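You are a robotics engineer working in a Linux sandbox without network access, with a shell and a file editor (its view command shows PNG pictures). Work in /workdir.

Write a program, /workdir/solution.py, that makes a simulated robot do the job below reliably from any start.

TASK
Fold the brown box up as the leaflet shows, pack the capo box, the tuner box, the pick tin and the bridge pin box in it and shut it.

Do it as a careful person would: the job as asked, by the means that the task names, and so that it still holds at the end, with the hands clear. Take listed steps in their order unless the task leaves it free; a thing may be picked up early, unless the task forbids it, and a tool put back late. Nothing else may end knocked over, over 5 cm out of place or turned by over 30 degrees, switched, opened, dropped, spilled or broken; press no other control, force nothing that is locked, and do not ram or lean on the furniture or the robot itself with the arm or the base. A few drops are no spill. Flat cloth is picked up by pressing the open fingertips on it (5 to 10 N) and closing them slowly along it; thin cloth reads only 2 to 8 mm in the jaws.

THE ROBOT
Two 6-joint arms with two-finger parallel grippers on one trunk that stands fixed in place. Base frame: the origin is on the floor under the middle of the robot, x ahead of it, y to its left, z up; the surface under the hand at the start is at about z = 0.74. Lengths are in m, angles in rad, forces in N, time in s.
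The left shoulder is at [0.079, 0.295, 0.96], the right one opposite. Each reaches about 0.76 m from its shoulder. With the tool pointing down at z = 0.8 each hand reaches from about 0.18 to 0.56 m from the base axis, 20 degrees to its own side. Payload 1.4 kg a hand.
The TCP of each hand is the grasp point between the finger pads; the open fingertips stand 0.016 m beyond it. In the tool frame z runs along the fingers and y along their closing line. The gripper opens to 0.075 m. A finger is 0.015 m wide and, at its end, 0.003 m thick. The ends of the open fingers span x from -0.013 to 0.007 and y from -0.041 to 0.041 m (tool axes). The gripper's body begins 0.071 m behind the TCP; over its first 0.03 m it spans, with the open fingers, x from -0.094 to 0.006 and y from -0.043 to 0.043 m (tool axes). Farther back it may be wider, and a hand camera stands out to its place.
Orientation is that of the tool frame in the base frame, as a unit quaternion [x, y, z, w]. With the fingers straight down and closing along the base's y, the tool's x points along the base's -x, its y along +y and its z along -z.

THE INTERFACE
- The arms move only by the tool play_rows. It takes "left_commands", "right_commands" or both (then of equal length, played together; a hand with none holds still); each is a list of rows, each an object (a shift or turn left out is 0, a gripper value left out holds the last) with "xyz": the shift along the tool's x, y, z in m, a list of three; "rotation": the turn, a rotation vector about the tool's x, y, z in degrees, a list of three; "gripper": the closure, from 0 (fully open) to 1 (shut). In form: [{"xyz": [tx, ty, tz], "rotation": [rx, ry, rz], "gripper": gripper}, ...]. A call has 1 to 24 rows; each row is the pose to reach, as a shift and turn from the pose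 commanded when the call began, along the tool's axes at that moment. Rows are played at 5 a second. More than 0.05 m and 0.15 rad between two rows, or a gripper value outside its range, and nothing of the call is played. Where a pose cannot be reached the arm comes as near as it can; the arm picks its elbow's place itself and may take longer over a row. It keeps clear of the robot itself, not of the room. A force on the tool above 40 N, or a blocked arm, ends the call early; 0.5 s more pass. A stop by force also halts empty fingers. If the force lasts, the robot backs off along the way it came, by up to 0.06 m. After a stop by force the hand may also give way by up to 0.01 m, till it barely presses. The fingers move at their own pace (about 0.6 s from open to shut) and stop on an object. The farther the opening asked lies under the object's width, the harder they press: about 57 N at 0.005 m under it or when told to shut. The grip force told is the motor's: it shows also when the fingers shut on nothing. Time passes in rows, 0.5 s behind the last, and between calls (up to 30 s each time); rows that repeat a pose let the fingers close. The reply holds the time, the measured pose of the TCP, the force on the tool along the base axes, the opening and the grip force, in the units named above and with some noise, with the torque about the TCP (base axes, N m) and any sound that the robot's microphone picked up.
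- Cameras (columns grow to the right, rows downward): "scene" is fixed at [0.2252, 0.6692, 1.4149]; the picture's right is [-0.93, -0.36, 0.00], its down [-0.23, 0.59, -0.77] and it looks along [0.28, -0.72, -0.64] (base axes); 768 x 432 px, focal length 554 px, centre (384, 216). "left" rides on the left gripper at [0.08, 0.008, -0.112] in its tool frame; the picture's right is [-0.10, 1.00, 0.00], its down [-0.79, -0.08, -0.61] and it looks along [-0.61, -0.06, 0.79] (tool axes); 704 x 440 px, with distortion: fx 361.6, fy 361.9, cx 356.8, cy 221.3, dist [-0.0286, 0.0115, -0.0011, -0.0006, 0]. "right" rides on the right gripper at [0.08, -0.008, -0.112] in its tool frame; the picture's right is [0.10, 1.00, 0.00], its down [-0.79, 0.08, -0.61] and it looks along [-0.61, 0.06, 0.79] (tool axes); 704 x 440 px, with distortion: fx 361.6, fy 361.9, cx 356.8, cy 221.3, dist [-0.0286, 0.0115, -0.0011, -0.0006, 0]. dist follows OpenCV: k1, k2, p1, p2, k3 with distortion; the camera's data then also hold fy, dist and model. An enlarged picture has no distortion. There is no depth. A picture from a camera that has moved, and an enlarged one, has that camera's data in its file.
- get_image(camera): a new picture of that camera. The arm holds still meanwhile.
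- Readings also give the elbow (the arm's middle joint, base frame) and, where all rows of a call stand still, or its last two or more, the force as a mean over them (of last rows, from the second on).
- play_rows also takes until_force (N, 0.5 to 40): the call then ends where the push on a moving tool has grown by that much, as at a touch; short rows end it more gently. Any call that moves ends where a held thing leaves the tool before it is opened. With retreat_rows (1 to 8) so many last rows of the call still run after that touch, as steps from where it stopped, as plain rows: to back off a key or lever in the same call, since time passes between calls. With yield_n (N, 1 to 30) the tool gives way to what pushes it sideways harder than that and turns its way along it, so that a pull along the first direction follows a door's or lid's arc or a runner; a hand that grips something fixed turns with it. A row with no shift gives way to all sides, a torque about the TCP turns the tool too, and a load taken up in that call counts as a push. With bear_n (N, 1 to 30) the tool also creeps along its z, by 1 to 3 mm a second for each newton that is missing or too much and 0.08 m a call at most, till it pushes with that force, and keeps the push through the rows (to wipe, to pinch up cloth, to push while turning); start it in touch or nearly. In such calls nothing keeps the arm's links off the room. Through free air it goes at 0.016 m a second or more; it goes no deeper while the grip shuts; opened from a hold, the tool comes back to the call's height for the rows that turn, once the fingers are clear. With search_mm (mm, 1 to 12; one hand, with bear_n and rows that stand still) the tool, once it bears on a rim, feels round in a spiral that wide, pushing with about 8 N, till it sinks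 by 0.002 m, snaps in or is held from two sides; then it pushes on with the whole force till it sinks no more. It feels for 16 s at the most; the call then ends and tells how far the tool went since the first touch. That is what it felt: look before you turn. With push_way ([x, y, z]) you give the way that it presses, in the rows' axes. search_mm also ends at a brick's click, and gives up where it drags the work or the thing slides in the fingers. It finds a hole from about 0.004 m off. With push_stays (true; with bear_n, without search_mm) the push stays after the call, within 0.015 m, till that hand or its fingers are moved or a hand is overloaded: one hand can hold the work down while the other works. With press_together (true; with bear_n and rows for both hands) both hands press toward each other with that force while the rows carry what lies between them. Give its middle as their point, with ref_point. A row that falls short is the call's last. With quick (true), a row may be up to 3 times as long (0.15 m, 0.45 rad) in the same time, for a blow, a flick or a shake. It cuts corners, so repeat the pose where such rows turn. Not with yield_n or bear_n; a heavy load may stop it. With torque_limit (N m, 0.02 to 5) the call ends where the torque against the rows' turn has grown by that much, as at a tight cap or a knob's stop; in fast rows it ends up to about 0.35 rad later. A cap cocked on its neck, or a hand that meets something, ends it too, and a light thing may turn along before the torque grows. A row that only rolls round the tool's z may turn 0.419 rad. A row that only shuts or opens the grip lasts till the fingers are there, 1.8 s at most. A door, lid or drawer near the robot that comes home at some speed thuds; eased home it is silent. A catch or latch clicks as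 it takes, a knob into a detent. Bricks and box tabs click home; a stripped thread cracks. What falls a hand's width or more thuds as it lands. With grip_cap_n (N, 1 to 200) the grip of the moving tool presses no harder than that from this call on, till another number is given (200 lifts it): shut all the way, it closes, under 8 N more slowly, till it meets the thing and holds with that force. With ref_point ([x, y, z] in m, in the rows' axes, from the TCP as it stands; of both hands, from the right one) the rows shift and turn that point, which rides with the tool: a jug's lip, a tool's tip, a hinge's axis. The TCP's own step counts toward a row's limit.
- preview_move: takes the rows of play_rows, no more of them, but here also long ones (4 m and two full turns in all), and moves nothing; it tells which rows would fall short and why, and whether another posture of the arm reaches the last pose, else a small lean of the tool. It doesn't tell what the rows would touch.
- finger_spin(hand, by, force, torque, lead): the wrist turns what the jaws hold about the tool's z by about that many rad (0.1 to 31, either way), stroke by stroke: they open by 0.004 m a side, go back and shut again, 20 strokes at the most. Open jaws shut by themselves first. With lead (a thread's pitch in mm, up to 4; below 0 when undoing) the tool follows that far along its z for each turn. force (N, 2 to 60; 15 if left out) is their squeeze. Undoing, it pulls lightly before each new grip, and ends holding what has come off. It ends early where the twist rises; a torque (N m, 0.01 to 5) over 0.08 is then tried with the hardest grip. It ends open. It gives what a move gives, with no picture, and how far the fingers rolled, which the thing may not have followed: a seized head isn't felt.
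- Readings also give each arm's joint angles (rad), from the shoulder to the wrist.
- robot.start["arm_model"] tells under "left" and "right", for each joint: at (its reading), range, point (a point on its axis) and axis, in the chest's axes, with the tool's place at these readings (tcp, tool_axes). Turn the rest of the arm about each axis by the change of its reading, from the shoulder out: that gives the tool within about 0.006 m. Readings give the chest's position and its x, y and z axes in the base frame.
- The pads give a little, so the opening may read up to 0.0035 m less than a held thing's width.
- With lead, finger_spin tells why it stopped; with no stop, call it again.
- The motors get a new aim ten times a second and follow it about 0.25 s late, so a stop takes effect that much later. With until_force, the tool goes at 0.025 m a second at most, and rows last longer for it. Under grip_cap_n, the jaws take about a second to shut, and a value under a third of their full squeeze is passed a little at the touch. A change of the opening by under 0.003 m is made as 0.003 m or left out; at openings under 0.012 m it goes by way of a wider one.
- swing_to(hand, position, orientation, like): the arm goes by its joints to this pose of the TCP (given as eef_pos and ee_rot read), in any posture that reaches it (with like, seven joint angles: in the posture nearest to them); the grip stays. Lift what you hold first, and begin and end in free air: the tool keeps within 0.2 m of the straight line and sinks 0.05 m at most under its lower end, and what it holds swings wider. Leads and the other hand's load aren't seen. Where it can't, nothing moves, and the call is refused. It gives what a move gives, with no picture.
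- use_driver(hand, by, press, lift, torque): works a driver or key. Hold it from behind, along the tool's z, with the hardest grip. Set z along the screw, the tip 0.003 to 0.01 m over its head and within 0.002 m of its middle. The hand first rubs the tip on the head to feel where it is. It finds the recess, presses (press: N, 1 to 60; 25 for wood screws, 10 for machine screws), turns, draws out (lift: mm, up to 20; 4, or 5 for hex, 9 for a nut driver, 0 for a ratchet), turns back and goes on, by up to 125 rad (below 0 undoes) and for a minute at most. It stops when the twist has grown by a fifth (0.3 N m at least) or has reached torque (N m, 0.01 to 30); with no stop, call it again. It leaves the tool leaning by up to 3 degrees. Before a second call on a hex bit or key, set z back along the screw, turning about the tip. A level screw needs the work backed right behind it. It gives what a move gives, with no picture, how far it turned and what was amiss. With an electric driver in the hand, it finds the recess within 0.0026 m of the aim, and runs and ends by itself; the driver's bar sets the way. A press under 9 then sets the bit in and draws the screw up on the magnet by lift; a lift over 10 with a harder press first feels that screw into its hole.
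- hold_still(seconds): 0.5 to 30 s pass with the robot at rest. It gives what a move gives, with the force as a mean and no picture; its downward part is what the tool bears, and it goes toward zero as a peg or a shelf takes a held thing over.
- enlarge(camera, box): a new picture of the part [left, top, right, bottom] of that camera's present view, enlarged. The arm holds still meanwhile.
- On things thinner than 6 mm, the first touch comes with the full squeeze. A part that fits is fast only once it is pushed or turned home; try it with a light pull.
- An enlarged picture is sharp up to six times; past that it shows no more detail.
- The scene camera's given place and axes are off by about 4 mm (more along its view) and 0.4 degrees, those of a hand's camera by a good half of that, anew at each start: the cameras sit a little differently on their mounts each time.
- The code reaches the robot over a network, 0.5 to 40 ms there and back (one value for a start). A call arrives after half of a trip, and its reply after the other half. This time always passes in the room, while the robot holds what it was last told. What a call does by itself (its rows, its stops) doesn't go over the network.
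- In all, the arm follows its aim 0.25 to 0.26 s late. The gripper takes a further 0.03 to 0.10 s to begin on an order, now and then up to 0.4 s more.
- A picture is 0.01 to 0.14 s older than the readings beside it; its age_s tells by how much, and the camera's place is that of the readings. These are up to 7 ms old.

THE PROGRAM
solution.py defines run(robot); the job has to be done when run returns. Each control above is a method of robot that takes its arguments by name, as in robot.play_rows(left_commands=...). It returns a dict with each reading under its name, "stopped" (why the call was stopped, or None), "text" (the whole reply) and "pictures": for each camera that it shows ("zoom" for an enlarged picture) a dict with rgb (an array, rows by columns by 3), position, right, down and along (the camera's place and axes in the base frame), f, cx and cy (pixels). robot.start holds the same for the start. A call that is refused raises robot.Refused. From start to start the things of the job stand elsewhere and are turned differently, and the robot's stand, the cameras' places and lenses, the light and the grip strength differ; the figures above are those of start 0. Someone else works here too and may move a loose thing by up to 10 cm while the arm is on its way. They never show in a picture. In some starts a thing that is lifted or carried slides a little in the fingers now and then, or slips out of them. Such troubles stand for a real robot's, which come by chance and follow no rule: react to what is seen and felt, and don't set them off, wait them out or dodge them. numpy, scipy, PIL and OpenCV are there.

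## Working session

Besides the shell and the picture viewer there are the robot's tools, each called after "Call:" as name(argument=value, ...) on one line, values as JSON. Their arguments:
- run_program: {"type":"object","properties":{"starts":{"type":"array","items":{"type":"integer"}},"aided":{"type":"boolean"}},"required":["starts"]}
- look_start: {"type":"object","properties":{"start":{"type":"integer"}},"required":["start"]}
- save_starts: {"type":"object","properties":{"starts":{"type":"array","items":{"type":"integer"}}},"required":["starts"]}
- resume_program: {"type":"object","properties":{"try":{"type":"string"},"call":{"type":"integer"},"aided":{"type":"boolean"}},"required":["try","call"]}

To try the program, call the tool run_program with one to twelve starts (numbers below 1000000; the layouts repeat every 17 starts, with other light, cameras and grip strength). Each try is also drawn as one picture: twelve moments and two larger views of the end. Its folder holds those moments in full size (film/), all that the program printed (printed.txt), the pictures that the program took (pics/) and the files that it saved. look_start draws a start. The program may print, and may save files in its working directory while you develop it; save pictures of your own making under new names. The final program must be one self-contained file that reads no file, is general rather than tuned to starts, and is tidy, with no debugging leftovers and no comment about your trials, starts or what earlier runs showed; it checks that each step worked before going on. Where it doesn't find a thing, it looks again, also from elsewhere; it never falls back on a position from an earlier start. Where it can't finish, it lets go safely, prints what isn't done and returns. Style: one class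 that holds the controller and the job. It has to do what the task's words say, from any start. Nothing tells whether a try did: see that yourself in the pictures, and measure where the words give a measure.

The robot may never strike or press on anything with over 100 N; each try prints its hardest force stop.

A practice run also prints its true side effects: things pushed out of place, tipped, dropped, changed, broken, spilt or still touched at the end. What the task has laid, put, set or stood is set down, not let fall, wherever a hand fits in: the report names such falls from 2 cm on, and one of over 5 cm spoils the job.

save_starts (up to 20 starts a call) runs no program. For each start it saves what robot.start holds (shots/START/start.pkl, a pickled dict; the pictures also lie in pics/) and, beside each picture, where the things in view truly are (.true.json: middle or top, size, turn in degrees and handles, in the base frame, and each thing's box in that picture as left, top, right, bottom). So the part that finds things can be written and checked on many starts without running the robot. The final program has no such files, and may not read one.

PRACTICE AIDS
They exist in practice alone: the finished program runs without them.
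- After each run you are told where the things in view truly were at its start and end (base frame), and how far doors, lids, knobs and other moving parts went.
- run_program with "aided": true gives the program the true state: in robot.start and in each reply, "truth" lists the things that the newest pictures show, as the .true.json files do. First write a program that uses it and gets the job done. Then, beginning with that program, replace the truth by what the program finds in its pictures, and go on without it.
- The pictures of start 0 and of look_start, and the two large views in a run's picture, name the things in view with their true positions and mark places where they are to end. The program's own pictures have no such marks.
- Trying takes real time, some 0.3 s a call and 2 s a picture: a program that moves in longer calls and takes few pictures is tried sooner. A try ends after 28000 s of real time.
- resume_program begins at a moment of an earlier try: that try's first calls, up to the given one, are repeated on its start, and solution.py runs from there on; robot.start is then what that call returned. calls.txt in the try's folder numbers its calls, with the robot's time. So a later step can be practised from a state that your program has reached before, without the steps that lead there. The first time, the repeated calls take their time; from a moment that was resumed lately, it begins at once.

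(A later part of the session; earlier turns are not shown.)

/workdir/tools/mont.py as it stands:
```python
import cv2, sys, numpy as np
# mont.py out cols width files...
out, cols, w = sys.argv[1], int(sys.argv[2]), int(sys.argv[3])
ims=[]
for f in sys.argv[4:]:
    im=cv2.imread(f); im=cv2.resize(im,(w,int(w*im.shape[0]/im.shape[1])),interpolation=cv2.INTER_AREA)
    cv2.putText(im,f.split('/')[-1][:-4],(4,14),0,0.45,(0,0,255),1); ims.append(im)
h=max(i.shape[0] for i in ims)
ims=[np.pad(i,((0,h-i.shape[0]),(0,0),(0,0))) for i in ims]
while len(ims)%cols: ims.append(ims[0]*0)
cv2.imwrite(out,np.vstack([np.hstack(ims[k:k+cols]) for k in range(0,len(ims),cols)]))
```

Call:
run_program(starts=[76,77,79,80,81,82,83,84], aided=true)

```text
start 76: the program ran to its end; ended at 698 s after 443 calls; force stops 0; side effects: none; picture: runs/143_start76/film.png
truly, at the start (base frame, m): brown box middle [0.301, 0.048, 0.741], turned -100.0 degrees; capo box middle [0.296, 0.251, 0.749], turned 150.0 degrees; brown box inside top [0.302, 0.048, 0.743], turned -100.0 degrees; tuner box middle [0.324, -0.208, 0.749], turned -77.0 degrees; pick tin middle [0.354, 0.35, 0.748], turned 167.0 degrees; bridge pin box middle [0.409, -0.165, 0.748], turned 94.0 degrees; brown box left side middle [0.32, 0.156, 0.741], turned to 0.0 degrees (shut 90.0, open 0.0); brown box left front ear middle [0.227, 0.173, 0.741], turned to -0.0 degrees (shut 90.0, open 0.0); brown box left back ear middle [0.41, 0.139, 0.741], turned to 0.0 degrees (shut 90.0, open 0.0); brown box right side middle [0.281, -0.059, 0.741], turned to 0.0 degrees (shut 90.0, open 0.0); brown box right front ear middle [0.189, -0.042, 0.741], turned to -0.0 degrees (shut 90.0, open 0.0);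 brown box right back ear middle [0.371, -0.075, 0.741], turned to 0.0 degrees (shut 90.0, open 0.0); brown box front wall middle [0.21, 0.065, 0.741], turned to -0.0 degrees (shut 90.0, open 0.0); brown box left lid wing middle [0.497, 0.113, 0.741], turned to 0.0 degrees (shut 90.0, open 0.0); brown box back wall middle [0.391, 0.032, 0.741], turned to -0.0 degrees (shut 90.0, open 0.0); fret brush middle [0.442, 0.417, 0.76], turned -6.0 degrees
truly, at the end (base frame, m): brown box middle [0.379, 0.028, 0.741], turned -92.0 degrees; brown box left lid wing middle [0.386, 0.11, 0.769], turned to 89.8 degrees (shut 90.0, open 0.0); brown box left side middle [0.382, 0.115, 0.764], turned to 89.5 degrees (shut 90.0, open 0.0); brown box right lid wing middle [0.381, -0.055, 0.769], turned to 87.9 degrees (shut 90.0, open 0.0); brown box right side middle [0.377, -0.059, 0.764], turned to 89.2 degrees (shut 90.0, open 0.0); brown box left front ear middle [0.315, 0.088, 0.764], turned to 89.6 degrees (shut 90.0, open 0.0); brown box right front ear middle [0.312, -0.028, 0.764], turned to 89.6 degrees (shut 90.0, open 0.0); brown box wall top middle [0.313, 0.03, 0.787], turned to 83.7 degrees (shut 90.0, open 0.0); brown box lid middle [0.386, 0.028, 0.786], turned to 93.3 degrees (shut 90.0, open 0.0); brown box lid flap middle [0.321, 0.03, 0.767], turned to 86.2 degrees (shut 90.0, open 0.0); brown box inner wall middle [0.317, 0.03, 0.765], turned to 95.3 degrees (shut 90.0, open 0.0); brown box front wall middle [0.31, 0.03, 0.764], turned to 89.4 degrees (shut 90.0, open 0.0); brown box back wall middle [0.449, 0.026, 0.764], turned to 87.2 degrees (shut 90.0, open 0.0); power plug middle [0.36, -0.291, 0.746], turned -90.0 degrees; power plug middle [0.36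, -0.333, 0.746], turned -90.0 degrees; power lead middle [0.253, -0.312, 0.743]
truly, parts that move: brown box left side turns from 90 (shut) to 0 (open) degrees: 0 at the start, 0 to 159.6 on the way, 89.5 at the end; brown box left front ear turns from 90 (shut) to 0 (open) degrees: -0 at the start, -73.5 to 157.6 on the way, 89.6 at the end; brown box left back ear turns from 90 (shut) to 0 (open) degrees: 0 at the start, -73.5 to 164.3 on the way, 89.4 at the end; brown box right side turns from 90 (shut) to 0 (open) degrees: 0 at the start, 0 to 159.7 on the way, 89.2 at the end; brown box right front ear turns from 90 (shut) to 0 (open) degrees: -0 at the start, -74.9 to 162.3 on the way, 89.6 at the end; brown box right back ear turns from 90 (shut) to 0 (open) degrees: 0 at the start, -70.4 to 168.7 on the way, 89.4 at the end; brown box front wall turns from 90 (shut) to 0 (open) degrees: -0 at the start, -4.6 to 90.7 on the way, 89.4 at the end; brown box left lid wing turns from 90 (shut) to 0 (open) degrees: 0 at the start, 0 to 162.7 on the way, 89.8 at the end
The box is folded, packed and shut.
end c443 t=698 box 379 28 z741 yaw -2 tilt 0 Lwing=90 Lside=90 Rwing=88 Rside=89 Lfear=90 Rfear=90 top=84 lid=93 Lbear=89 Rbear=89 tuck=86 back=88
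TRIES {'drawing the blank out': 2} troubles ()

start 77: the program ran to its end; ended at 666 s after 422 calls; force stops 0; side effects: none; picture: runs/143_start77/film.png
truly, at the start (base frame, m): brown box middle [0.429, -0.022, 0.741], turned -71.0 degrees; capo box middle [0.341, 0.178, 0.749], turned 91.0 degrees; brown box inside top [0.43, -0.021, 0.743], turned -71.0 degrees; tuner box middle [0.573, -0.189, 0.749], turned -138.0 degrees; pick tin middle [0.458, 0.199, 0.748], turned 88.0 degrees; bridge pin box middle [0.299, -0.22, 0.748], turned -154.0 degrees; care case middle [0.387, 0.517, 0.756], turned -90.0 degrees; brown box right front ear middle [0.375, -0.156, 0.741], turned to -0.0 degrees (shut 90.0, open 0.0); brown box inner wall middle [0.293, -0.068, 0.741], turned to 0.0 degrees (shut 90.0, open 0.0); brown box wall top middle [0.317, -0.06, 0.741], turned to -0.0 degrees (shut 90.0, open 0.0); brown box front wall middle [0.342, -0.052, 0.741], turned to -0.0 degrees (shut 90.0, open 0.0); wax pot middle [0.537, 0.457, 0.765], turned -90.0 degrees; brown box right side middle [0.464, -0.125, 0.741], turned to 0.0 degrees (shut 90.0, open 0.0); fret brush middle [0.542, 0.367, 0.76], turned -6.0 degrees; orange duster middle [0.571, 0.606, 0.759], its own corners [[0.641, 0.681, 0.741], [0.651, 0.589, 0.754], [0.523, 0.598, 0.741], [0.493, 0.667, 0.748]], 24% lying open; brown box left front ear middle [0.304, 0.051, 0.741], turned to -0.0 degrees (shut 90.0, open 0.0)
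truly, at the end (base frame, m): brown box middle [0.397, -0.022, 0.741], turned -88.0 degrees; brown box inside top [0.398, -0.021, 0.743], turned -88.0 degrees; bridge pin box middle [0.37, -0.067, 0.751], turned -88.0 degrees; brown box right lid wing middle [0.403, -0.104, 0.771], turned to 87.8 degrees (shut 90.0, open 0.0); brown box left lid wing middle [0.398, 0.061, 0.771], turned to 89.1 degrees (shut 90.0, open 0.0); brown box right side middle [0.399, -0.108, 0.764], turned to 89.3 degrees (shut 90.0, open 0.0); brown box left side middle [0.394, 0.065, 0.764], turned to 89.0 degrees (shut 90.0, open 0.0); brown box right front ear middle [0.333, -0.082, 0.764], turned to 89.6 degrees (shut 90.0, open 0.0); brown box left front ear middle [0.329, 0.035, 0.764], turned to 89.6 degrees (shut 90.0, open 0.0); brown box wall top middle [0.331, -0.024, 0.787], turned to 83.3 degrees (shut 90.0, open 0.0); brown box lid middle [0.404, -0.021, 0.788], turned to 91.7 degrees (shut 90.0, open 0.0); brown box lid flap middle [0.339, -0.023, 0.771], turned to 87.6 degrees (shut 90.0, open 0.0); brown box inner wall middle [0.334, -0.024, 0.765], turned to 95.7 degrees (shut 90.0, open 0.0); brown box front wall middle [0.327, -0.024, 0.764], turned to 89.4 degrees (shut 90.0, open 0.0); brown box back wall middle [0.467, -0.019, 0.764], turned to 87.1 degrees (shut 90.0, open 0.0); power lead middle [0.352, -0.362, 0.743]
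truly, parts that move: brown box right front ear turns from 90 (shut) to 0 (open) degrees: -0 at the start, -68.2 to 161.9 on the way, 89.6 at the end; brown box inner wall turns from 90 (shut) to 0 (open) degrees: 0 at the start, -1.8 to 127.6 on the way, 95.7 at the end; brown box wall top turns from 90 (shut) to 0 (open) degrees: -0 at the start, -1.5 to 84.9 on the way, 83.3 at the end; brown box front wall turns from 90 (shut) to 0 (open) degrees: -0 at the start, -4.8 to 90.7 on the way, 89.4 at the end; brown box right side turns from 90 (shut) to 0 (open) degrees: 0 at the start, 0 to 158.8 on the way, 89.3 at the end; brown box left front ear turns from 90 (shut) to 0 (open) degrees: -0 at the start, -77.3 to 160.6 on the way, 89.6 at the end; brown box left side turns from 90 (shut) to 0 (open) degrees: 0 at the start, 0 to 160.5 on the way, 89 at the end; brown box left back ear turns from 90 (shut) to 0 (open) degrees: 0 at the start, -77.3 to 169.8 on the way, 89.3 at the end
The box is folded, packed and shut.
end c422 t=666 box 397 -22 z741 yaw 2 tilt 0 Rwing=88 Lwing=89 Rside=89 Lside=89 Rfear=90 Lfear=90 top=83 lid=92 Lbear=89 Rbear=89 back=88
TRIES {} troubles ()

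start 79: the program ran to its end; ended at 713 s after 443 calls; force stops 0; side effects: none; picture: runs/143_start79/film.png
truly, at the start (base frame, m): brown box middle [0.366, -0.051, 0.741], turned -80.0 degrees; capo box middle [0.281, 0.149, 0.749], turned 98.0 degrees; brown box inside top [0.368, -0.051, 0.743], turned -80.0 degrees; tuner box middle [0.563, -0.176, 0.749], turned 177.0 degrees; pick tin middle [0.574, 0.168, 0.748], turned 11.0 degrees; bridge pin box middle [0.342, -0.324, 0.748], turned 126.0 degrees; brown box right front ear middle [0.292, -0.175, 0.741], turned to -0.0 degrees (shut 90.0, open 0.0); brown box front wall middle [0.275, -0.067, 0.741], turned to -0.0 degrees (shut 90.0, open 0.0); brown box wall top middle [0.25, -0.072, 0.741], turned to -0.0 degrees (shut 90.0, open 0.0); brown box right side middle [0.385, -0.159, 0.741], turned to 0.0 degrees (shut 90.0, open 0.0); brown box inner wall middle [0.225, -0.076, 0.741], turned to 0.0 degrees (shut 90.0, open 0.0); brown box left front ear middle [0.254, 0.04, 0.741], turned to -0.0 degrees (shut 90.0, open 0.0); brown box left side middle [0.347, 0.056, 0.741], turned to 0.0 degrees (shut 90.0, open 0.0); brown box right back ear middle [0.474, -0.143, 0.741], turned to 0.0 degrees (shut 90.0, open 0.0); brown box back wall middle [0.456, -0.036, 0.741], turned to -0.0 degrees (shut 90.0, open 0.0); brown box left back ear middle [0.437, 0.072, 0.741], turned to 0.0 degrees (shut 90.0, open 0.0)
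truly, at the end (base frame, m): brown box middle [0.398, -0.031, 0.741], turned -89.0 degrees; brown box right lid wing middle [0.403, -0.113, 0.77], turned to 90.4 degrees (shut 90.0, open 0.0); brown box left lid wing middle [0.401, 0.051, 0.77], turned to 88.2 degrees (shut 90.0, open 0.0); brown box right side middle [0.399, -0.118, 0.764], turned to 89.1 degrees (shut 90.0, open 0.0); brown box left side middle [0.397, 0.056, 0.764], turned to 89.1 degrees (shut 90.0, open 0.0); brown box right front ear middle [0.333, -0.09, 0.764], turned to 89.6 degrees (shut 90.0, open 0.0); brown box left front ear middle [0.332, 0.026, 0.764], turned to 89.6 degrees (shut 90.0, open 0.0); brown box wall top middle [0.332, -0.032, 0.787], turned to 83.9 degrees (shut 90.0, open 0.0); brown box lid middle [0.405, -0.031, 0.787], turned to 92.4 degrees (shut 90.0, open 0.0); brown box lid flap middle [0.34, -0.032, 0.769], turned to 87.1 degrees (shut 90.0, open 0.0); brown box inner wall middle [0.336, -0.032, 0.765], turned to 95.2 degrees (shut 90.0, open 0.0); brown box front wall middle [0.329, -0.032, 0.764], turned to 89.4 degrees (shut 90.0, open 0.0); brown box back wall middle [0.468, -0.03, 0.764], turned to 87.1 degrees (shut 90.0, open 0.0); fret brush middle [0.442, 0.317, 0.76], turned -6.0 degrees; power plug middle [0.36, -0.391, 0.746], turned -90.0 degrees; graphite bottle middle [0.512, 0.297, 0.769], turned -90.0 degrees
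truly, parts that move: brown box right front ear turns from 90 (shut) to 0 (open) degrees: -0 at the start, -75.3 to 158.3 on the way, 89.6 at the end; brown box front wall turns from 90 (shut) to 0 (open) degrees: -0 at the start, -2.1 to 90.7 on the way, 89.4 at the end; brown box wall top turns from 90 (shut) to 0 (open) degrees: -0 at the start, -1.3 to 85.6 on the way, 83.9 at the end; brown box right side turns from 90 (shut) to 0 (open) degrees: 0 at the start, 0 to 160 on the way, 89.1 at the end; brown box inner wall turns from 90 (shut) to 0 (open) degrees: 0 at the start, -1.6 to 127.8 on the way, 95.2 at the end; brown box left front ear turns from 90 (shut) to 0 (open) degrees: -0 at the start, -77.7 to 162.3 on the way, 89.6 at the end; brown box left side turns from 90 (shut) to 0 (open) degrees: 0 at the start, 0 to 160.6 on the way, 89.1 at the end; brown box right back ear turns from 90 (shut) to 0 (open) degrees: 0 at the start, -75.3 to 166 on the way, 89.3 at the end
Trouble with packing the bridge pin box: the bridge pin box is not in the right hand
The box is folded, packed and shut.
end c443 t=713 box 398 -31 z741 yaw 1 tilt 0 Rwing=90 Lwing=88 Rside=89 Lside=89 Rfear=90 Lfear=90 top=84 lid=92 Lbear=89 tuck=87 back=88
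TRIES {'packing the bridge pin box': 2} troubles ('packing the bridge pin box',)

start 80: the program ran to its end; ended at 733 s after 450 calls; force stops 0; side effects: none; picture: runs/143_start80/film.png
truly, at the start (base frame, m): brown box middle [0.356, -0.105, 0.741], turned -104.0 degrees; capo box middle [0.281, 0.127, 0.749], turned 48.0 degrees; brown box inside top [0.357, -0.106, 0.743], turned -104.0 degrees; tuner box middle [0.546, -0.325, 0.749], turned -154.0 degrees; pick tin middle [0.37, 0.141, 0.748], turned 20.0 degrees; bridge pin box middle [0.361, -0.372, 0.748], turned -145.0 degrees; brown box left front ear middle [0.292, 0.024, 0.741], turned to -0.0 degrees (shut 90.0, open 0.0); brown box right side middle [0.328, -0.211, 0.741], turned to 0.0 degrees (shut 90.0, open 0.0); brown box right front ear middle [0.237, -0.187, 0.741], turned to -0.0 degrees (shut 90.0, open 0.0); brown box right back ear middle [0.417, -0.234, 0.741], turned to 0.0 degrees (shut 90.0, open 0.0); brown box left side middle [0.383, 0.0, 0.741], turned to 0.0 degrees (shut 90.0, open 0.0); brown box wall top middle [0.242, -0.076, 0.741], turned to -0.0 degrees (shut 90.0, open 0.0); brown box inner wall middle [0.217, -0.07, 0.741], turned to 0.0 degrees (shut 90.0, open 0.0); brown box front wall middle [0.267, -0.082, 0.741], turned to -0.0 degrees (shut 90.0, open 0.0); brown box back wall middle [0.445, -0.128, 0.741], turned to -0.0 degrees (shut 90.0, open 0.0); brown box right lid wing middle [0.506, -0.246, 0.741], turned to 0.0 degrees (shut 90.0, open 0.0)
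truly, at the end (base frame, m): brown box middle [0.291, 0.018, 0.741], turned 175.0 degrees; capo box middle [0.328, 0.043, 0.752], turned 175.0 degrees; brown box inside top [0.291, 0.017, 0.743], turned 175.0 degrees; tuner box middle [0.249, 0.005, 0.752], turned 172.0 degrees; pick tin middle [0.407, 0.023, 0.748], turned -91.0 degrees; bridge pin box middle [0.361, -0.372, 0.748], turned -145.0 degrees; brown box lid flap middle [0.281, -0.091, 0.907], turned to 50.6 degrees (shut 90.0, open 0.0); brown box lid middle [0.281, -0.096, 0.831], turned to 48.3 degrees (shut 90.0, open 0.0); brown box left lid wing middle [0.364, -0.087, 0.835], turned to 89.0 degrees (shut 90.0, open 0.0); brown box right lid wing middle [0.201, -0.072, 0.835], turned to 92.3 degrees (shut 90.0, open 0.0); brown box wall top middle [0.297, 0.084, 0.787], turned to 84.5 degrees (shut 90.0, open 0.0); brown box front wall middle [0.297, 0.088, 0.764], turned to 89.4 degrees (shut 90.0, open 0.0); brown box inner wall middle [0.297, 0.08, 0.765], turned to 94.5 degrees (shut 90.0, open 0.0); brown box back wall middle [0.283, -0.069, 0.754], turned to 34.3 degrees (shut 90.0, open 0.0); brown box left back ear middle [0.346, -0.054, 0.764], turned to 87.6 degrees (shut 90.0, open 0.0); brown box right back ear middle [0.224, -0.044, 0.764], turned to 85.1 degrees (shut 90.0, open 0.0)
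truly, parts that move: brown box left front ear turns from 90 (shut) to 0 (open) degrees: -0 at the start, -78.5 to 160.5 on the way, 89.6 at the end; brown box right side turns from 90 (shut) to 0 (open) degrees: 0 at the start, 0 to 160.7 on the way, 89.6 at the end; brown box right front ear turns from 90 (shut) to 0 (open) degrees: -0 at the start, -78.1 to 159.2 on the way, 89.6 at the end; brown box right back ear turns from 90 (shut) to 0 (open) degrees: 0 at the start, -78.1 to 166.8 on the way, 85.1 at the end; brown box left side turns from 90 (shut) to 0 (open) degrees: 0 at the start, 0 to 160.8 on the way, 88.9 at the end; brown box wall top turns from 90 (shut) to 0 (open) degrees: -0 at the start, -0.5 to 86 on the way, 84.5 at the end; brown box inner wall turns from 90 (shut) to 0 (open) degrees: 0 at the start, -0.5 to 134.1 on the way, 94.5 at the end; brown box front wall turns from 90 (shut) to 0 (open) degrees: -0 at the start, -6.1 to 90.7 on the way, 89.4 at the end
Trouble with packing the bridge pin box: the bridge pin box is out of reach
Trouble with looking at the box: the box is not to be seen
Trouble with looking at the box: the box is not to be seen
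Trouble with looking at the box: the box is not to be seen
Gave up: looking at the box failed again and again. Not done: packing the bridge pin box, placing the full box, shutting the lid, pressing the lid home
end c450 t=733 box 291 18 z741 yaw 85 tilt 0 tuck=51 lid=48 Lwing=89 Rwing=92 top=84 front=89 inner=94 back=34 Lbear=88 Rbear=85
TRIES {} troubles ('packing the bridge pin box',)

start 81: the program ran to its end; ended at 706 s after 430 calls; force stops 0; side effects: none; picture: runs/143_start81/film.png
truly, at the start (base frame, m): brown box middle [0.42, -0.018, 0.741], turned -93.0 degrees; capo box middle [0.454, 0.197, 0.749], turned -116.0 degrees; brown box inside top [0.422, -0.018, 0.743], turned -93.0 degrees; tuner box middle [0.366, -0.22, 0.749], turned -70.0 degrees; pick tin middle [0.272, 0.278, 0.748], turned -90.0 degrees; bridge pin box middle [0.573, -0.241, 0.748], turned 158.0 degrees; power lead middle [0.302, -0.538, 0.743]; patch lead middle [0.302, -0.45, 0.743]; power plug middle [0.41, -0.517, 0.746], turned -90.0 degrees; power plug middle [0.41, -0.559, 0.746], turned -90.0 degrees; patch plug middle [0.42, -0.471, 0.747], turned -90.0 degrees; patch plug middle [0.42, -0.429, 0.747], turned -90.0 degrees; brown box left front ear middle [0.332, 0.097, 0.741], turned to -0.0 degrees (shut 90.0, open 0.0); power plug middle [0.41, -0.383, 0.746], turned -90.0 degrees; power lead middle [0.302, -0.362, 0.743]; brown box left side middle [0.427, 0.091, 0.741], turned to 0.0 degrees (shut 90.0, open 0.0)
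truly, at the end (base frame, m): brown box middle [0.395, -0.024, 0.741], turned -91.0 degrees; brown box right lid wing middle [0.398, -0.106, 0.77], turned to 89.4 degrees (shut 90.0, open 0.0); brown box left lid wing middle [0.401, 0.058, 0.77], turned to 90.8 degrees (shut 90.0, open 0.0); brown box right side middle [0.394, -0.111, 0.764], turned to 89.3 degrees (shut 90.0, open 0.0); brown box left side middle [0.397, 0.063, 0.764], turned to 89.1 degrees (shut 90.0, open 0.0); brown box right front ear middle [0.328, -0.081, 0.764], turned to 89.6 degrees (shut 90.0, open 0.0); brown box left front ear middle [0.33, 0.035, 0.764], turned to 89.6 degrees (shut 90.0, open 0.0); brown box wall top middle [0.329, -0.023, 0.787], turned to 83.5 degrees (shut 90.0, open 0.0); brown box lid middle [0.402, -0.024, 0.787], turned to 92.4 degrees (shut 90.0, open 0.0); brown box lid flap middle [0.338, -0.023, 0.769], turned to 87.1 degrees (shut 90.0, open 0.0); brown box inner wall middle [0.333, -0.023, 0.765], turned to 95.5 degrees (shut 90.0, open 0.0); brown box front wall middle [0.326, -0.023, 0.764], turned to 89.4 degrees (shut 90.0, open 0.0); brown box back wall middle [0.465, -0.025, 0.764], turned to 87.1 degrees (shut 90.0, open 0.0); power plug middle [0.41, -0.341, 0.746], turned -90.0 degrees; power lead middle [0.302, -0.362, 0.743]; power plug middle [0.41, -0.383, 0.746], turned -90.0 degrees
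truly, parts that move: brown box left front ear turns from 90 (shut) to 0 (open) degrees: -0 at the start, -77.1 to 160.6 on the way, 89.6 at the end; brown box left side turns from 90 (shut) to 0 (open) degrees: 0 at the start, 0 to 160.4 on the way, 89.1 at the end; brown box right front ear turns from 90 (shut) to 0 (open) degrees: -0 at the start, -76.7 to 161.6 on the way, 89.6 at the end; brown box right side turns from 90 (shut) to 0 (open) degrees: 0 at the start, 0 to 160.3 on the way, 89.3 at the end; brown box front wall turns from 90 (shut) to 0 (open) degrees: -0 at the start, -4.9 to 90.7 on the way, 89.4 at the end; brown box wall top turns from 90 (shut) to 0 (open) degrees: -0 at the start, -1.1 to 85.1 on the way, 83.5 at the end; brown box inner wall turns from 90 (shut) to 0 (open) degrees: 0 at the start, -1.1 to 126.6 on the way, 95.5 at the end; brown box right back ear turns from 90 (shut) to 0 (open) degrees: 0 at the start, -76.6 to 169.4 on the way, 89.3 at the end
The box is folded, packed and shut.
end c430 t=706 box 395 -24 z741 yaw -1 tilt 0 Rwing=89 Lwing=91 Rside=89 Lside=89 Rfear=90 Lfear=90 top=84 lid=92 Rbear=89 Lbear=89 tuck=87 back=88
TRIES {} troubles ()

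start 82: the program ran to its end; ended at 754 s after 474 calls; force stops 0; side effects: none; picture: runs/143_start82/film.png
truly, at the start (base frame, m): brown box middle [0.381, -0.081, 0.741], turned -95.0 degrees; capo box middle [0.286, 0.107, 0.749], turned 12.0 degrees; brown box inside top [0.382, -0.081, 0.743], turned -95.0 degrees; tuner box middle [0.384, -0.309, 0.749], turned -147.0 degrees; pick tin middle [0.459, 0.148, 0.748], turned 17.0 degrees; bridge pin box middle [0.586, -0.276, 0.748], turned 151.0 degrees; brown box right side middle [0.372, -0.19, 0.741], turned to 0.0 degrees (shut 90.0, open 0.0); brown box left front ear middle [0.295, 0.035, 0.741], turned to -0.0 degrees (shut 90.0, open 0.0); brown box right front ear middle [0.278, -0.182, 0.741], turned to -0.0 degrees (shut 90.0, open 0.0); brown box left side middle [0.389, 0.028, 0.741], turned to 0.0 degrees (shut 90.0, open 0.0); brown box right back ear middle [0.463, -0.197, 0.741], turned to 0.0 degrees (shut 90.0, open 0.0); brown box front wall middle [0.289, -0.073, 0.741], turned to -0.0 degrees (shut 90.0, open 0.0); brown box wall top middle [0.263, -0.071, 0.741], turned to -0.0 degrees (shut 90.0, open 0.0); brown box inner wall middle [0.238, -0.069, 0.741], turned to 0.0 degrees (shut 90.0, open 0.0); brown box back wall middle [0.472, -0.088, 0.741], turned to -0.0 degrees (shut 90.0, open 0.0); brown box left back ear middle [0.48, 0.021, 0.741], turned to 0.0 degrees (shut 90.0, open 0.0)
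truly, at the end (base frame, m): brown box middle [0.379, -0.027, 0.741], turned -90.0 degrees; brown box right lid wing middle [0.383, -0.109, 0.77], turned to 91.5 degrees (shut 90.0, open 0.0); brown box right side middle [0.379, -0.114, 0.764], turned to 89.8 degrees (shut 90.0, open 0.0); brown box left lid wing middle [0.384, 0.055, 0.77], turned to 89.4 degrees (shut 90.0, open 0.0); brown box left side middle [0.38, 0.06, 0.764], turned to 89.5 degrees (shut 90.0, open 0.0); brown box right front ear middle [0.313, -0.085, 0.764], turned to 89.6 degrees (shut 90.0, open 0.0); brown box left front ear middle [0.314, 0.032, 0.764], turned to 89.6 degrees (shut 90.0, open 0.0); brown box wall top middle [0.313, -0.027, 0.787], turned to 83.5 degrees (shut 90.0, open 0.0); brown box lid middle [0.386, -0.027, 0.786], turned to 92.9 degrees (shut 90.0, open 0.0); brown box lid flap middle [0.321, -0.027, 0.768], turned to 86.6 degrees (shut 90.0, open 0.0); brown box inner wall middle [0.317, -0.027, 0.765], turned to 95.5 degrees (shut 90.0, open 0.0); brown box front wall middle [0.31, -0.027, 0.764], turned to 89.4 degrees (shut 90.0, open 0.0); brown box back wall middle [0.449, -0.027, 0.764], turned to 87.2 degrees (shut 90.0, open 0.0); power plug middle [0.41, -0.391, 0.746], turned -90.0 degrees; fret brush middle [0.492, 0.317, 0.76], turned -6.0 degrees; power lead middle [0.302, -0.412, 0.743]
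truly, parts that move: brown box right side turns from 90 (shut) to 0 (open) degrees: 0 at the start, 0 to 159.9 on the way, 89.8 at the end; brown box left front ear turns from 90 (shut) to 0 (open) degrees: -0 at the start, -78.6 to 163.2 on the way, 89.6 at the end; brown box right front ear turns from 90 (shut) to 0 (open) degrees: -0 at the start, -75.1 to 157.1 on the way, 89.6 at the end; brown box left side turns from 90 (shut) to 0 (open) degrees: 0 at the start, 0 to 160.9 on the way, 89.5 at the end; brown box right back ear turns from 90 (shut) to 0 (open) degrees: 0 at the start, -75.1 to 165.2 on the way, 89.4 at the end; brown box front wall turns from 90 (shut) to 0 (open) degrees: -0 at the start, -5.1 to 90.7 on the way, 89.4 at the end; brown box wall top turns from 90 (shut) to 0 (open) degrees: -0 at the start, -1.1 to 85.1 on the way, 83.5 at the end; brown box inner wall turns from 90 (shut) to 0 (open) degrees: 0 at the start, -1.4 to 133 on the way, 95.5 at the end
Trouble with packing the tuner box: the tuner box is not in the right hand
The box is folded, packed and shut.
end c474 t=754 box 379 -27 z741 yaw 0 tilt 0 Rwing=92 Rside=90 Lwing=89 Lside=90 Rfear=90 Lfear=90 top=84 lid=93 Rbear=89 Lbear=89 tuck=87 back=88
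TRIES {'packing the tuner box': 2} troubles ('packing the tuner box',)

start 83: the program ran to its end; ended at 684 s after 434 calls; force stops 0; side effects: none; picture: runs/143_start83/film.png
truly, at the start (base frame, m): brown box middle [0.355, -0.131, 0.741], turned -77.0 degrees; capo box middle [0.262, 0.133, 0.749], turned -15.0 degrees; brown box inside top [0.357, -0.131, 0.743], turned -77.0 degrees; tuner box middle [0.512, -0.297, 0.749], turned -10.0 degrees; pick tin middle [0.43, 0.118, 0.748], turned -121.0 degrees; bridge pin box middle [0.431, -0.319, 0.748], turned -94.0 degrees; brown box left side middle [0.33, -0.025, 0.741], turned to 0.0 degrees (shut 90.0, open 0.0); brown box left front ear middle [0.238, -0.047, 0.741], turned to -0.0 degrees (shut 90.0, open 0.0); brown box right front ear middle [0.289, -0.259, 0.741], turned to -0.0 degrees (shut 90.0, open 0.0); brown box left back ear middle [0.419, -0.004, 0.741], turned to 0.0 degrees (shut 90.0, open 0.0); brown box right side middle [0.38, -0.238, 0.741], turned to 0.0 degrees (shut 90.0, open 0.0); brown box front wall middle [0.266, -0.153, 0.741], turned to -0.0 degrees (shut 90.0, open 0.0); brown box wall top middle [0.241, -0.159, 0.741], turned to -0.0 degrees (shut 90.0, open 0.0); brown box inner wall middle [0.216, -0.165, 0.741], turned to 0.0 degrees (shut 90.0, open 0.0); brown box right back ear middle [0.469, -0.216, 0.741], turned to 0.0 degrees (shut 90.0, open 0.0); brown box back wall middle [0.444, -0.11, 0.741], turned to -0.0 degrees (shut 90.0, open 0.0)
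truly, at the end (base frame, m): brown box middle [0.381, -0.031, 0.741], turned -91.0 degrees; brown box right lid wing middle [0.384, -0.113, 0.77], turned to 90.5 degrees (shut 90.0, open 0.0); brown box right side middle [0.379, -0.118, 0.764], turned to 89.2 degrees (shut 90.0, open 0.0); brown box left lid wing middle [0.387, 0.051, 0.77], turned to 90.7 degrees (shut 90.0, open 0.0); brown box left side middle [0.383, 0.056, 0.764], turned to 89.1 degrees (shut 90.0, open 0.0); brown box right front ear middle [0.314, -0.088, 0.764], turned to 89.6 degrees (shut 90.0, open 0.0); brown box left front ear middle [0.316, 0.028, 0.764], turned to 89.6 degrees (shut 90.0, open 0.0); brown box wall top middle [0.315, -0.03, 0.787], turned to 83.3 degrees (shut 90.0, open 0.0); brown box lid middle [0.388, -0.031, 0.787], turned to 92.8 degrees (shut 90.0, open 0.0); brown box lid flap middle [0.323, -0.03, 0.769], turned to 86.7 degrees (shut 90.0, open 0.0); brown box inner wall middle [0.319, -0.03, 0.765], turned to 95.7 degrees (shut 90.0, open 0.0); brown box front wall middle [0.312, -0.03, 0.764], turned to 89.4 degrees (shut 90.0, open 0.0); brown box back wall middle [0.451, -0.032, 0.764], turned to 87.2 degrees (shut 90.0, open 0.0); fret brush middle [0.492, 0.267, 0.76], turned -6.0 degrees; graphite bottle middle [0.562, 0.247, 0.769], turned -90.0 degrees; care case middle [0.337, 0.417, 0.756], turned -90.0 degrees
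truly, parts that move: brown box left side turns from 90 (shut) to 0 (open) degrees: 0 at the start, 0 to 160.5 on the way, 89.1 at the end; brown box left front ear turns from 90 (shut) to 0 (open) degrees: -0 at the start, -77.2 to 158.8 on the way, 89.6 at the end; brown box right front ear turns from 90 (shut) to 0 (open) degrees: -0 at the start, -75.1 to 158.5 on the way, 89.6 at the end; brown box left back ear turns from 90 (shut) to 0 (open) degrees: 0 at the start, -76.8 to 168.1 on the way, 89.4 at the end; brown box right side turns from 90 (shut) to 0 (open) degrees: 0 at the start, 0 to 159.9 on the way, 89.2 at the end; brown box front wall turns from 90 (shut) to 0 (open) degrees: -0 at the start, -0.2 to 90.7 on the way, 89.4 at the end; brown box wall top turns from 90 (shut) to 0 (open) degrees: -0 at the start, -0.2 to 85 on the way, 83.3 at the end; brown box inner wall turns from 90 (shut) to 0 (open) degrees: 0 at the start, -0.8 to 126.6 on the way, 95.7 at the end
The box is folded, packed and shut.
end c434 t=684 box 381 -31 z741 yaw -1 tilt 0 Rwing=90 Rside=89 Lwing=91 Lside=89 Rfear=90 Lfear=90 top=83 lid=93 Rbear=89 Lbear=89 back=88
TRIES {} troubles ()

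start 84: the program ran to its end; ended at 720 s after 442 calls; force stops 0; side effects: none; picture: runs/143_start84/film.png
truly, at the start (base frame, m): brown box middle [0.365, -0.007, 0.741], turned -110.0 degrees; capo box middle [0.275, 0.288, 0.749], turned -57.0 degrees; brown box inside top [0.367, -0.007, 0.743], turned -110.0 degrees; tuner box middle [0.254, -0.182, 0.749], turned 90.0 degrees; pick tin middle [0.292, 0.204, 0.748], turned -23.0 degrees; bridge pin box middle [0.359, -0.271, 0.748], turned 155.0 degrees; brown box left front ear middle [0.314, 0.128, 0.741], turned to -0.0 degrees (shut 90.0, open 0.0); brown box left side middle [0.403, 0.096, 0.741], turned to 0.0 degrees (shut 90.0, open 0.0); brown box front wall middle [0.279, 0.025, 0.741], turned to -0.0 degrees (shut 90.0, open 0.0); brown box left back ear middle [0.488, 0.065, 0.741], turned to 0.0 degrees (shut 90.0, open 0.0); brown box right front ear middle [0.239, -0.077, 0.741], turned to -0.0 degrees (shut 90.0, open 0.0); brown box wall top middle [0.255, 0.034, 0.741], turned to -0.0 degrees (shut 90.0, open 0.0); brown box inner wall middle [0.231, 0.042, 0.741], turned to 0.0 degrees (shut 90.0, open 0.0); brown box right side middle [0.328, -0.109, 0.741], turned to 0.0 degrees (shut 90.0, open 0.0); fret brush middle [0.442, 0.367, 0.76], turned -6.0 degrees; graphite bottle middle [0.512, 0.347, 0.769], turned -90.0 degrees
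truly, at the end (base frame, m): brown box middle [0.383, -0.022, 0.741], turned -91.0 degrees; brown box right lid wing middle [0.387, -0.105, 0.769], turned to 89.1 degrees (shut 90.0, open 0.0); brown box right side middle [0.382, -0.109, 0.764], turned to 90.3 degrees (shut 90.0, open 0.0); brown box left lid wing middle [0.389, 0.06, 0.769], turned to 88.2 degrees (shut 90.0, open 0.0); brown box left side middle [0.385, 0.064, 0.764], turned to 89.7 degrees (shut 90.0, open 0.0); brown box right front ear middle [0.317, -0.079, 0.764], turned to 89.6 degrees (shut 90.0, open 0.0); brown box left front ear middle [0.318, 0.037, 0.764], turned to 89.6 degrees (shut 90.0, open 0.0); brown box wall top middle [0.317, -0.021, 0.787], turned to 83.2 degrees (shut 90.0, open 0.0); brown box lid middle [0.391, -0.022, 0.786], turned to 93.6 degrees (shut 90.0, open 0.0); brown box lid flap middle [0.326, -0.022, 0.767], turned to 86.0 degrees (shut 90.0, open 0.0); brown box inner wall middle [0.321, -0.021, 0.765], turned to 95.8 degrees (shut 90.0, open 0.0); brown box front wall middle [0.314, -0.021, 0.764], turned to 89.4 degrees (shut 90.0, open 0.0); power plug middle [0.36, -0.341, 0.746], turned -90.0 degrees; brown box back wall middle [0.454, -0.023, 0.764], turned to 87.2 degrees (shut 90.0, open 0.0); power plug middle [0.36, -0.383, 0.746], turned -90.0 degrees; power lead middle [0.253, -0.362, 0.743]
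truly, parts that move: brown box left front ear turns from 90 (shut) to 0 (open) degrees: -0 at the start, -78.8 to 163.9 on the way, 89.6 at the end; brown box left side turns from 90 (shut) to 0 (open) degrees: 0 at the start, 0 to 161 on the way, 89.7 at the end; brown box front wall turns from 90 (shut) to 0 (open) degrees: -0 at the start, -4.2 to 90.7 on the way, 89.4 at the end; brown box left back ear turns from 90 (shut) to 0 (open) degrees: 0 at the start, -78.9 to 168.5 on the way, 89.4 at the end; brown box right front ear turns from 90 (shut) to 0 (open) degrees: -0 at the start, -76.7 to 164.2 on the way, 89.6 at the end; brown box wall top turns from 90 (shut) to 0 (open) degrees: -0 at the start, -1.2 to 84.9 on the way, 83.2 at the end; brown box inner wall turns from 90 (shut) to 0 (open) degrees: 0 at the start, -1.2 to 138.1 on the way, 95.8 at the end; brown box right side turns from 90 (shut) to 0 (open) degrees: 0 at the start, 0 to 160.3 on the way, 90.3 at the end
The box is folded, packed and shut.
end c442 t=720 box 383 -22 z741 yaw -1 tilt 0 Rwing=89 Rside=90 Lwing=88 Lside=90 Rfear=90 Lfear=90 top=83 lid=94 Rbear=89 Lbear=89 back=87
TRIES {'the tuck': 2} troubles ()
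```

```bash
cd /workdir && sed -n '/placing the open box/,$p' runs/143_start80/log.txt | cut -c1-200; grep -h "slid" runs/143_*/log.txt | awk '{print $NF}' | sort -n | tr '\n' ' '; ls runs/143_start80/pics | grep png | tail -42 | tr '\n' ' '
```

```text
== placing the open box -1
  look[282] t=516 box 380 -11 1 off -4 7 1 top=69(85)
== packing the capo box 
   found left [272. 132.  49.] (72, 36, 18) true [281. 127. 749.  48.   0.]
   previews 1
   plan width 36 tool z [ 0.  0. -1.] slot [-26.  32. -90.] z 3
   slid capo box -2
   inspect capo box [-28.  32.  90.] True true [-28.  34.  12.  90.   0.]
  look[313] t=560 box 379 -10 1 off -5 8 1 top=67(85) back=37 lid=44
== packing the tuner box 
   found right [ 546. -315.   27.] (62, 40, 18) true [ 546. -325.  749. -154.    0.]
   previews 1
   plan width 40 tool z [ 0.34  0.   -0.94] slot [ 23. -37.  90.] z 3
   slid tuner box 2
   inspect capo box [-27.  39.  90.] True true [-28.  34.  12.  90.   0.]
   inspect tuner box [ 22. -32.  92.] True true [ 20. -38.  12.  91.   0.]
  look[343] t=597 box 379 -11 1 off -5 7 1 top=66(85) back=38 lid=44
== packing the pick tin 
   found left [364. 102.  13.] (55, 40, 16) true [372.  96. 748.  12.   0.]
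   previews 1
   plan width 40 tool z [ 0.34  0.   -0.94] slot [ 23.  40. -90.] z 3
   slid pick tin 0
   inspect capo box [-51.  62. 176.] False true [ 28. -35.  12.  90.   0.]
   inspect tuner box [-126.   18.   -3.] False true [-18.  40.  12.  88.   0.]
   inspect pick tin [24. 40. 89.] True true [   5. -109.    8.    0.    0.]
   inspect bridge pin box None False true [-391.  -70.    8.  126.    0.]
  look[373] t=643 box 294 26 -89 off -4 6 -178 top=61(84) back=36(94) lid=44
== packing the bridge pin box 
   found left [ 358. -369.   41.] (50, 36, 16) true [ 361. -372.  748. -145.    0.]
   previews 0
Trouble with packing the bridge pin box: the bridge pin box is out of reach
Trouble with looking at the box: the box is not to be seen
Trouble with looking at the box: the box is not to be seen
Trouble with looking at the box: the box is not to be seen
Gave up: looking at the box failed again and again. Not done: packing the bridge pin box, placing the full box, shutting the lid, pressing the lid home
end c450 t=733 box 291 18 z741 yaw 85 tilt 0 tuck=51 lid=48 Lwing=89 Rwing=92 top=84 front=89 inner=94 back=34 Lbear=88 Rbear=85
TRIES {} troubles ('packing the bridge pin box',)
-4 -4 -4 -4 -4 -2 -2 -2 -2 -2 -2 -2 -2 -2 0 0 0 0 0 0 0 0 0 0 2 2 2 2 2 2 4 351_left.png 357_left.png 359_left.png 360_right.png 362_right.png 365_right.png 383_right.png 388_right.png 390_left.png 391_right.png 393_left.png 396_left.png 414_left.png 419_left.png 421_left.png 422_right.png 424_left.png 425_right.png 426_scene.png 428_left.png 430_left.png 432_left.png 434_left.png 436_left.png 450_left.png 451_right.png 454_left.png 455_right.png 457_left.png 458_right.png 467_left.png 468_right.png 470_left.png 471_right.png 473_left.png 474_right.png 484_left.png 485_right.png 487_left.png 488_right.png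 490_left.png 491_right.png 
```

```bash
cd /workdir && P=runs/143_start80/pics; python3 tools/mont.py tmp/m.png 3 440 $P/390_left.png $P/393_left.png $P/396_left.png $P/414_left.png $P/419_left.png $P/426_scene.png
```

```text
(no output)
```

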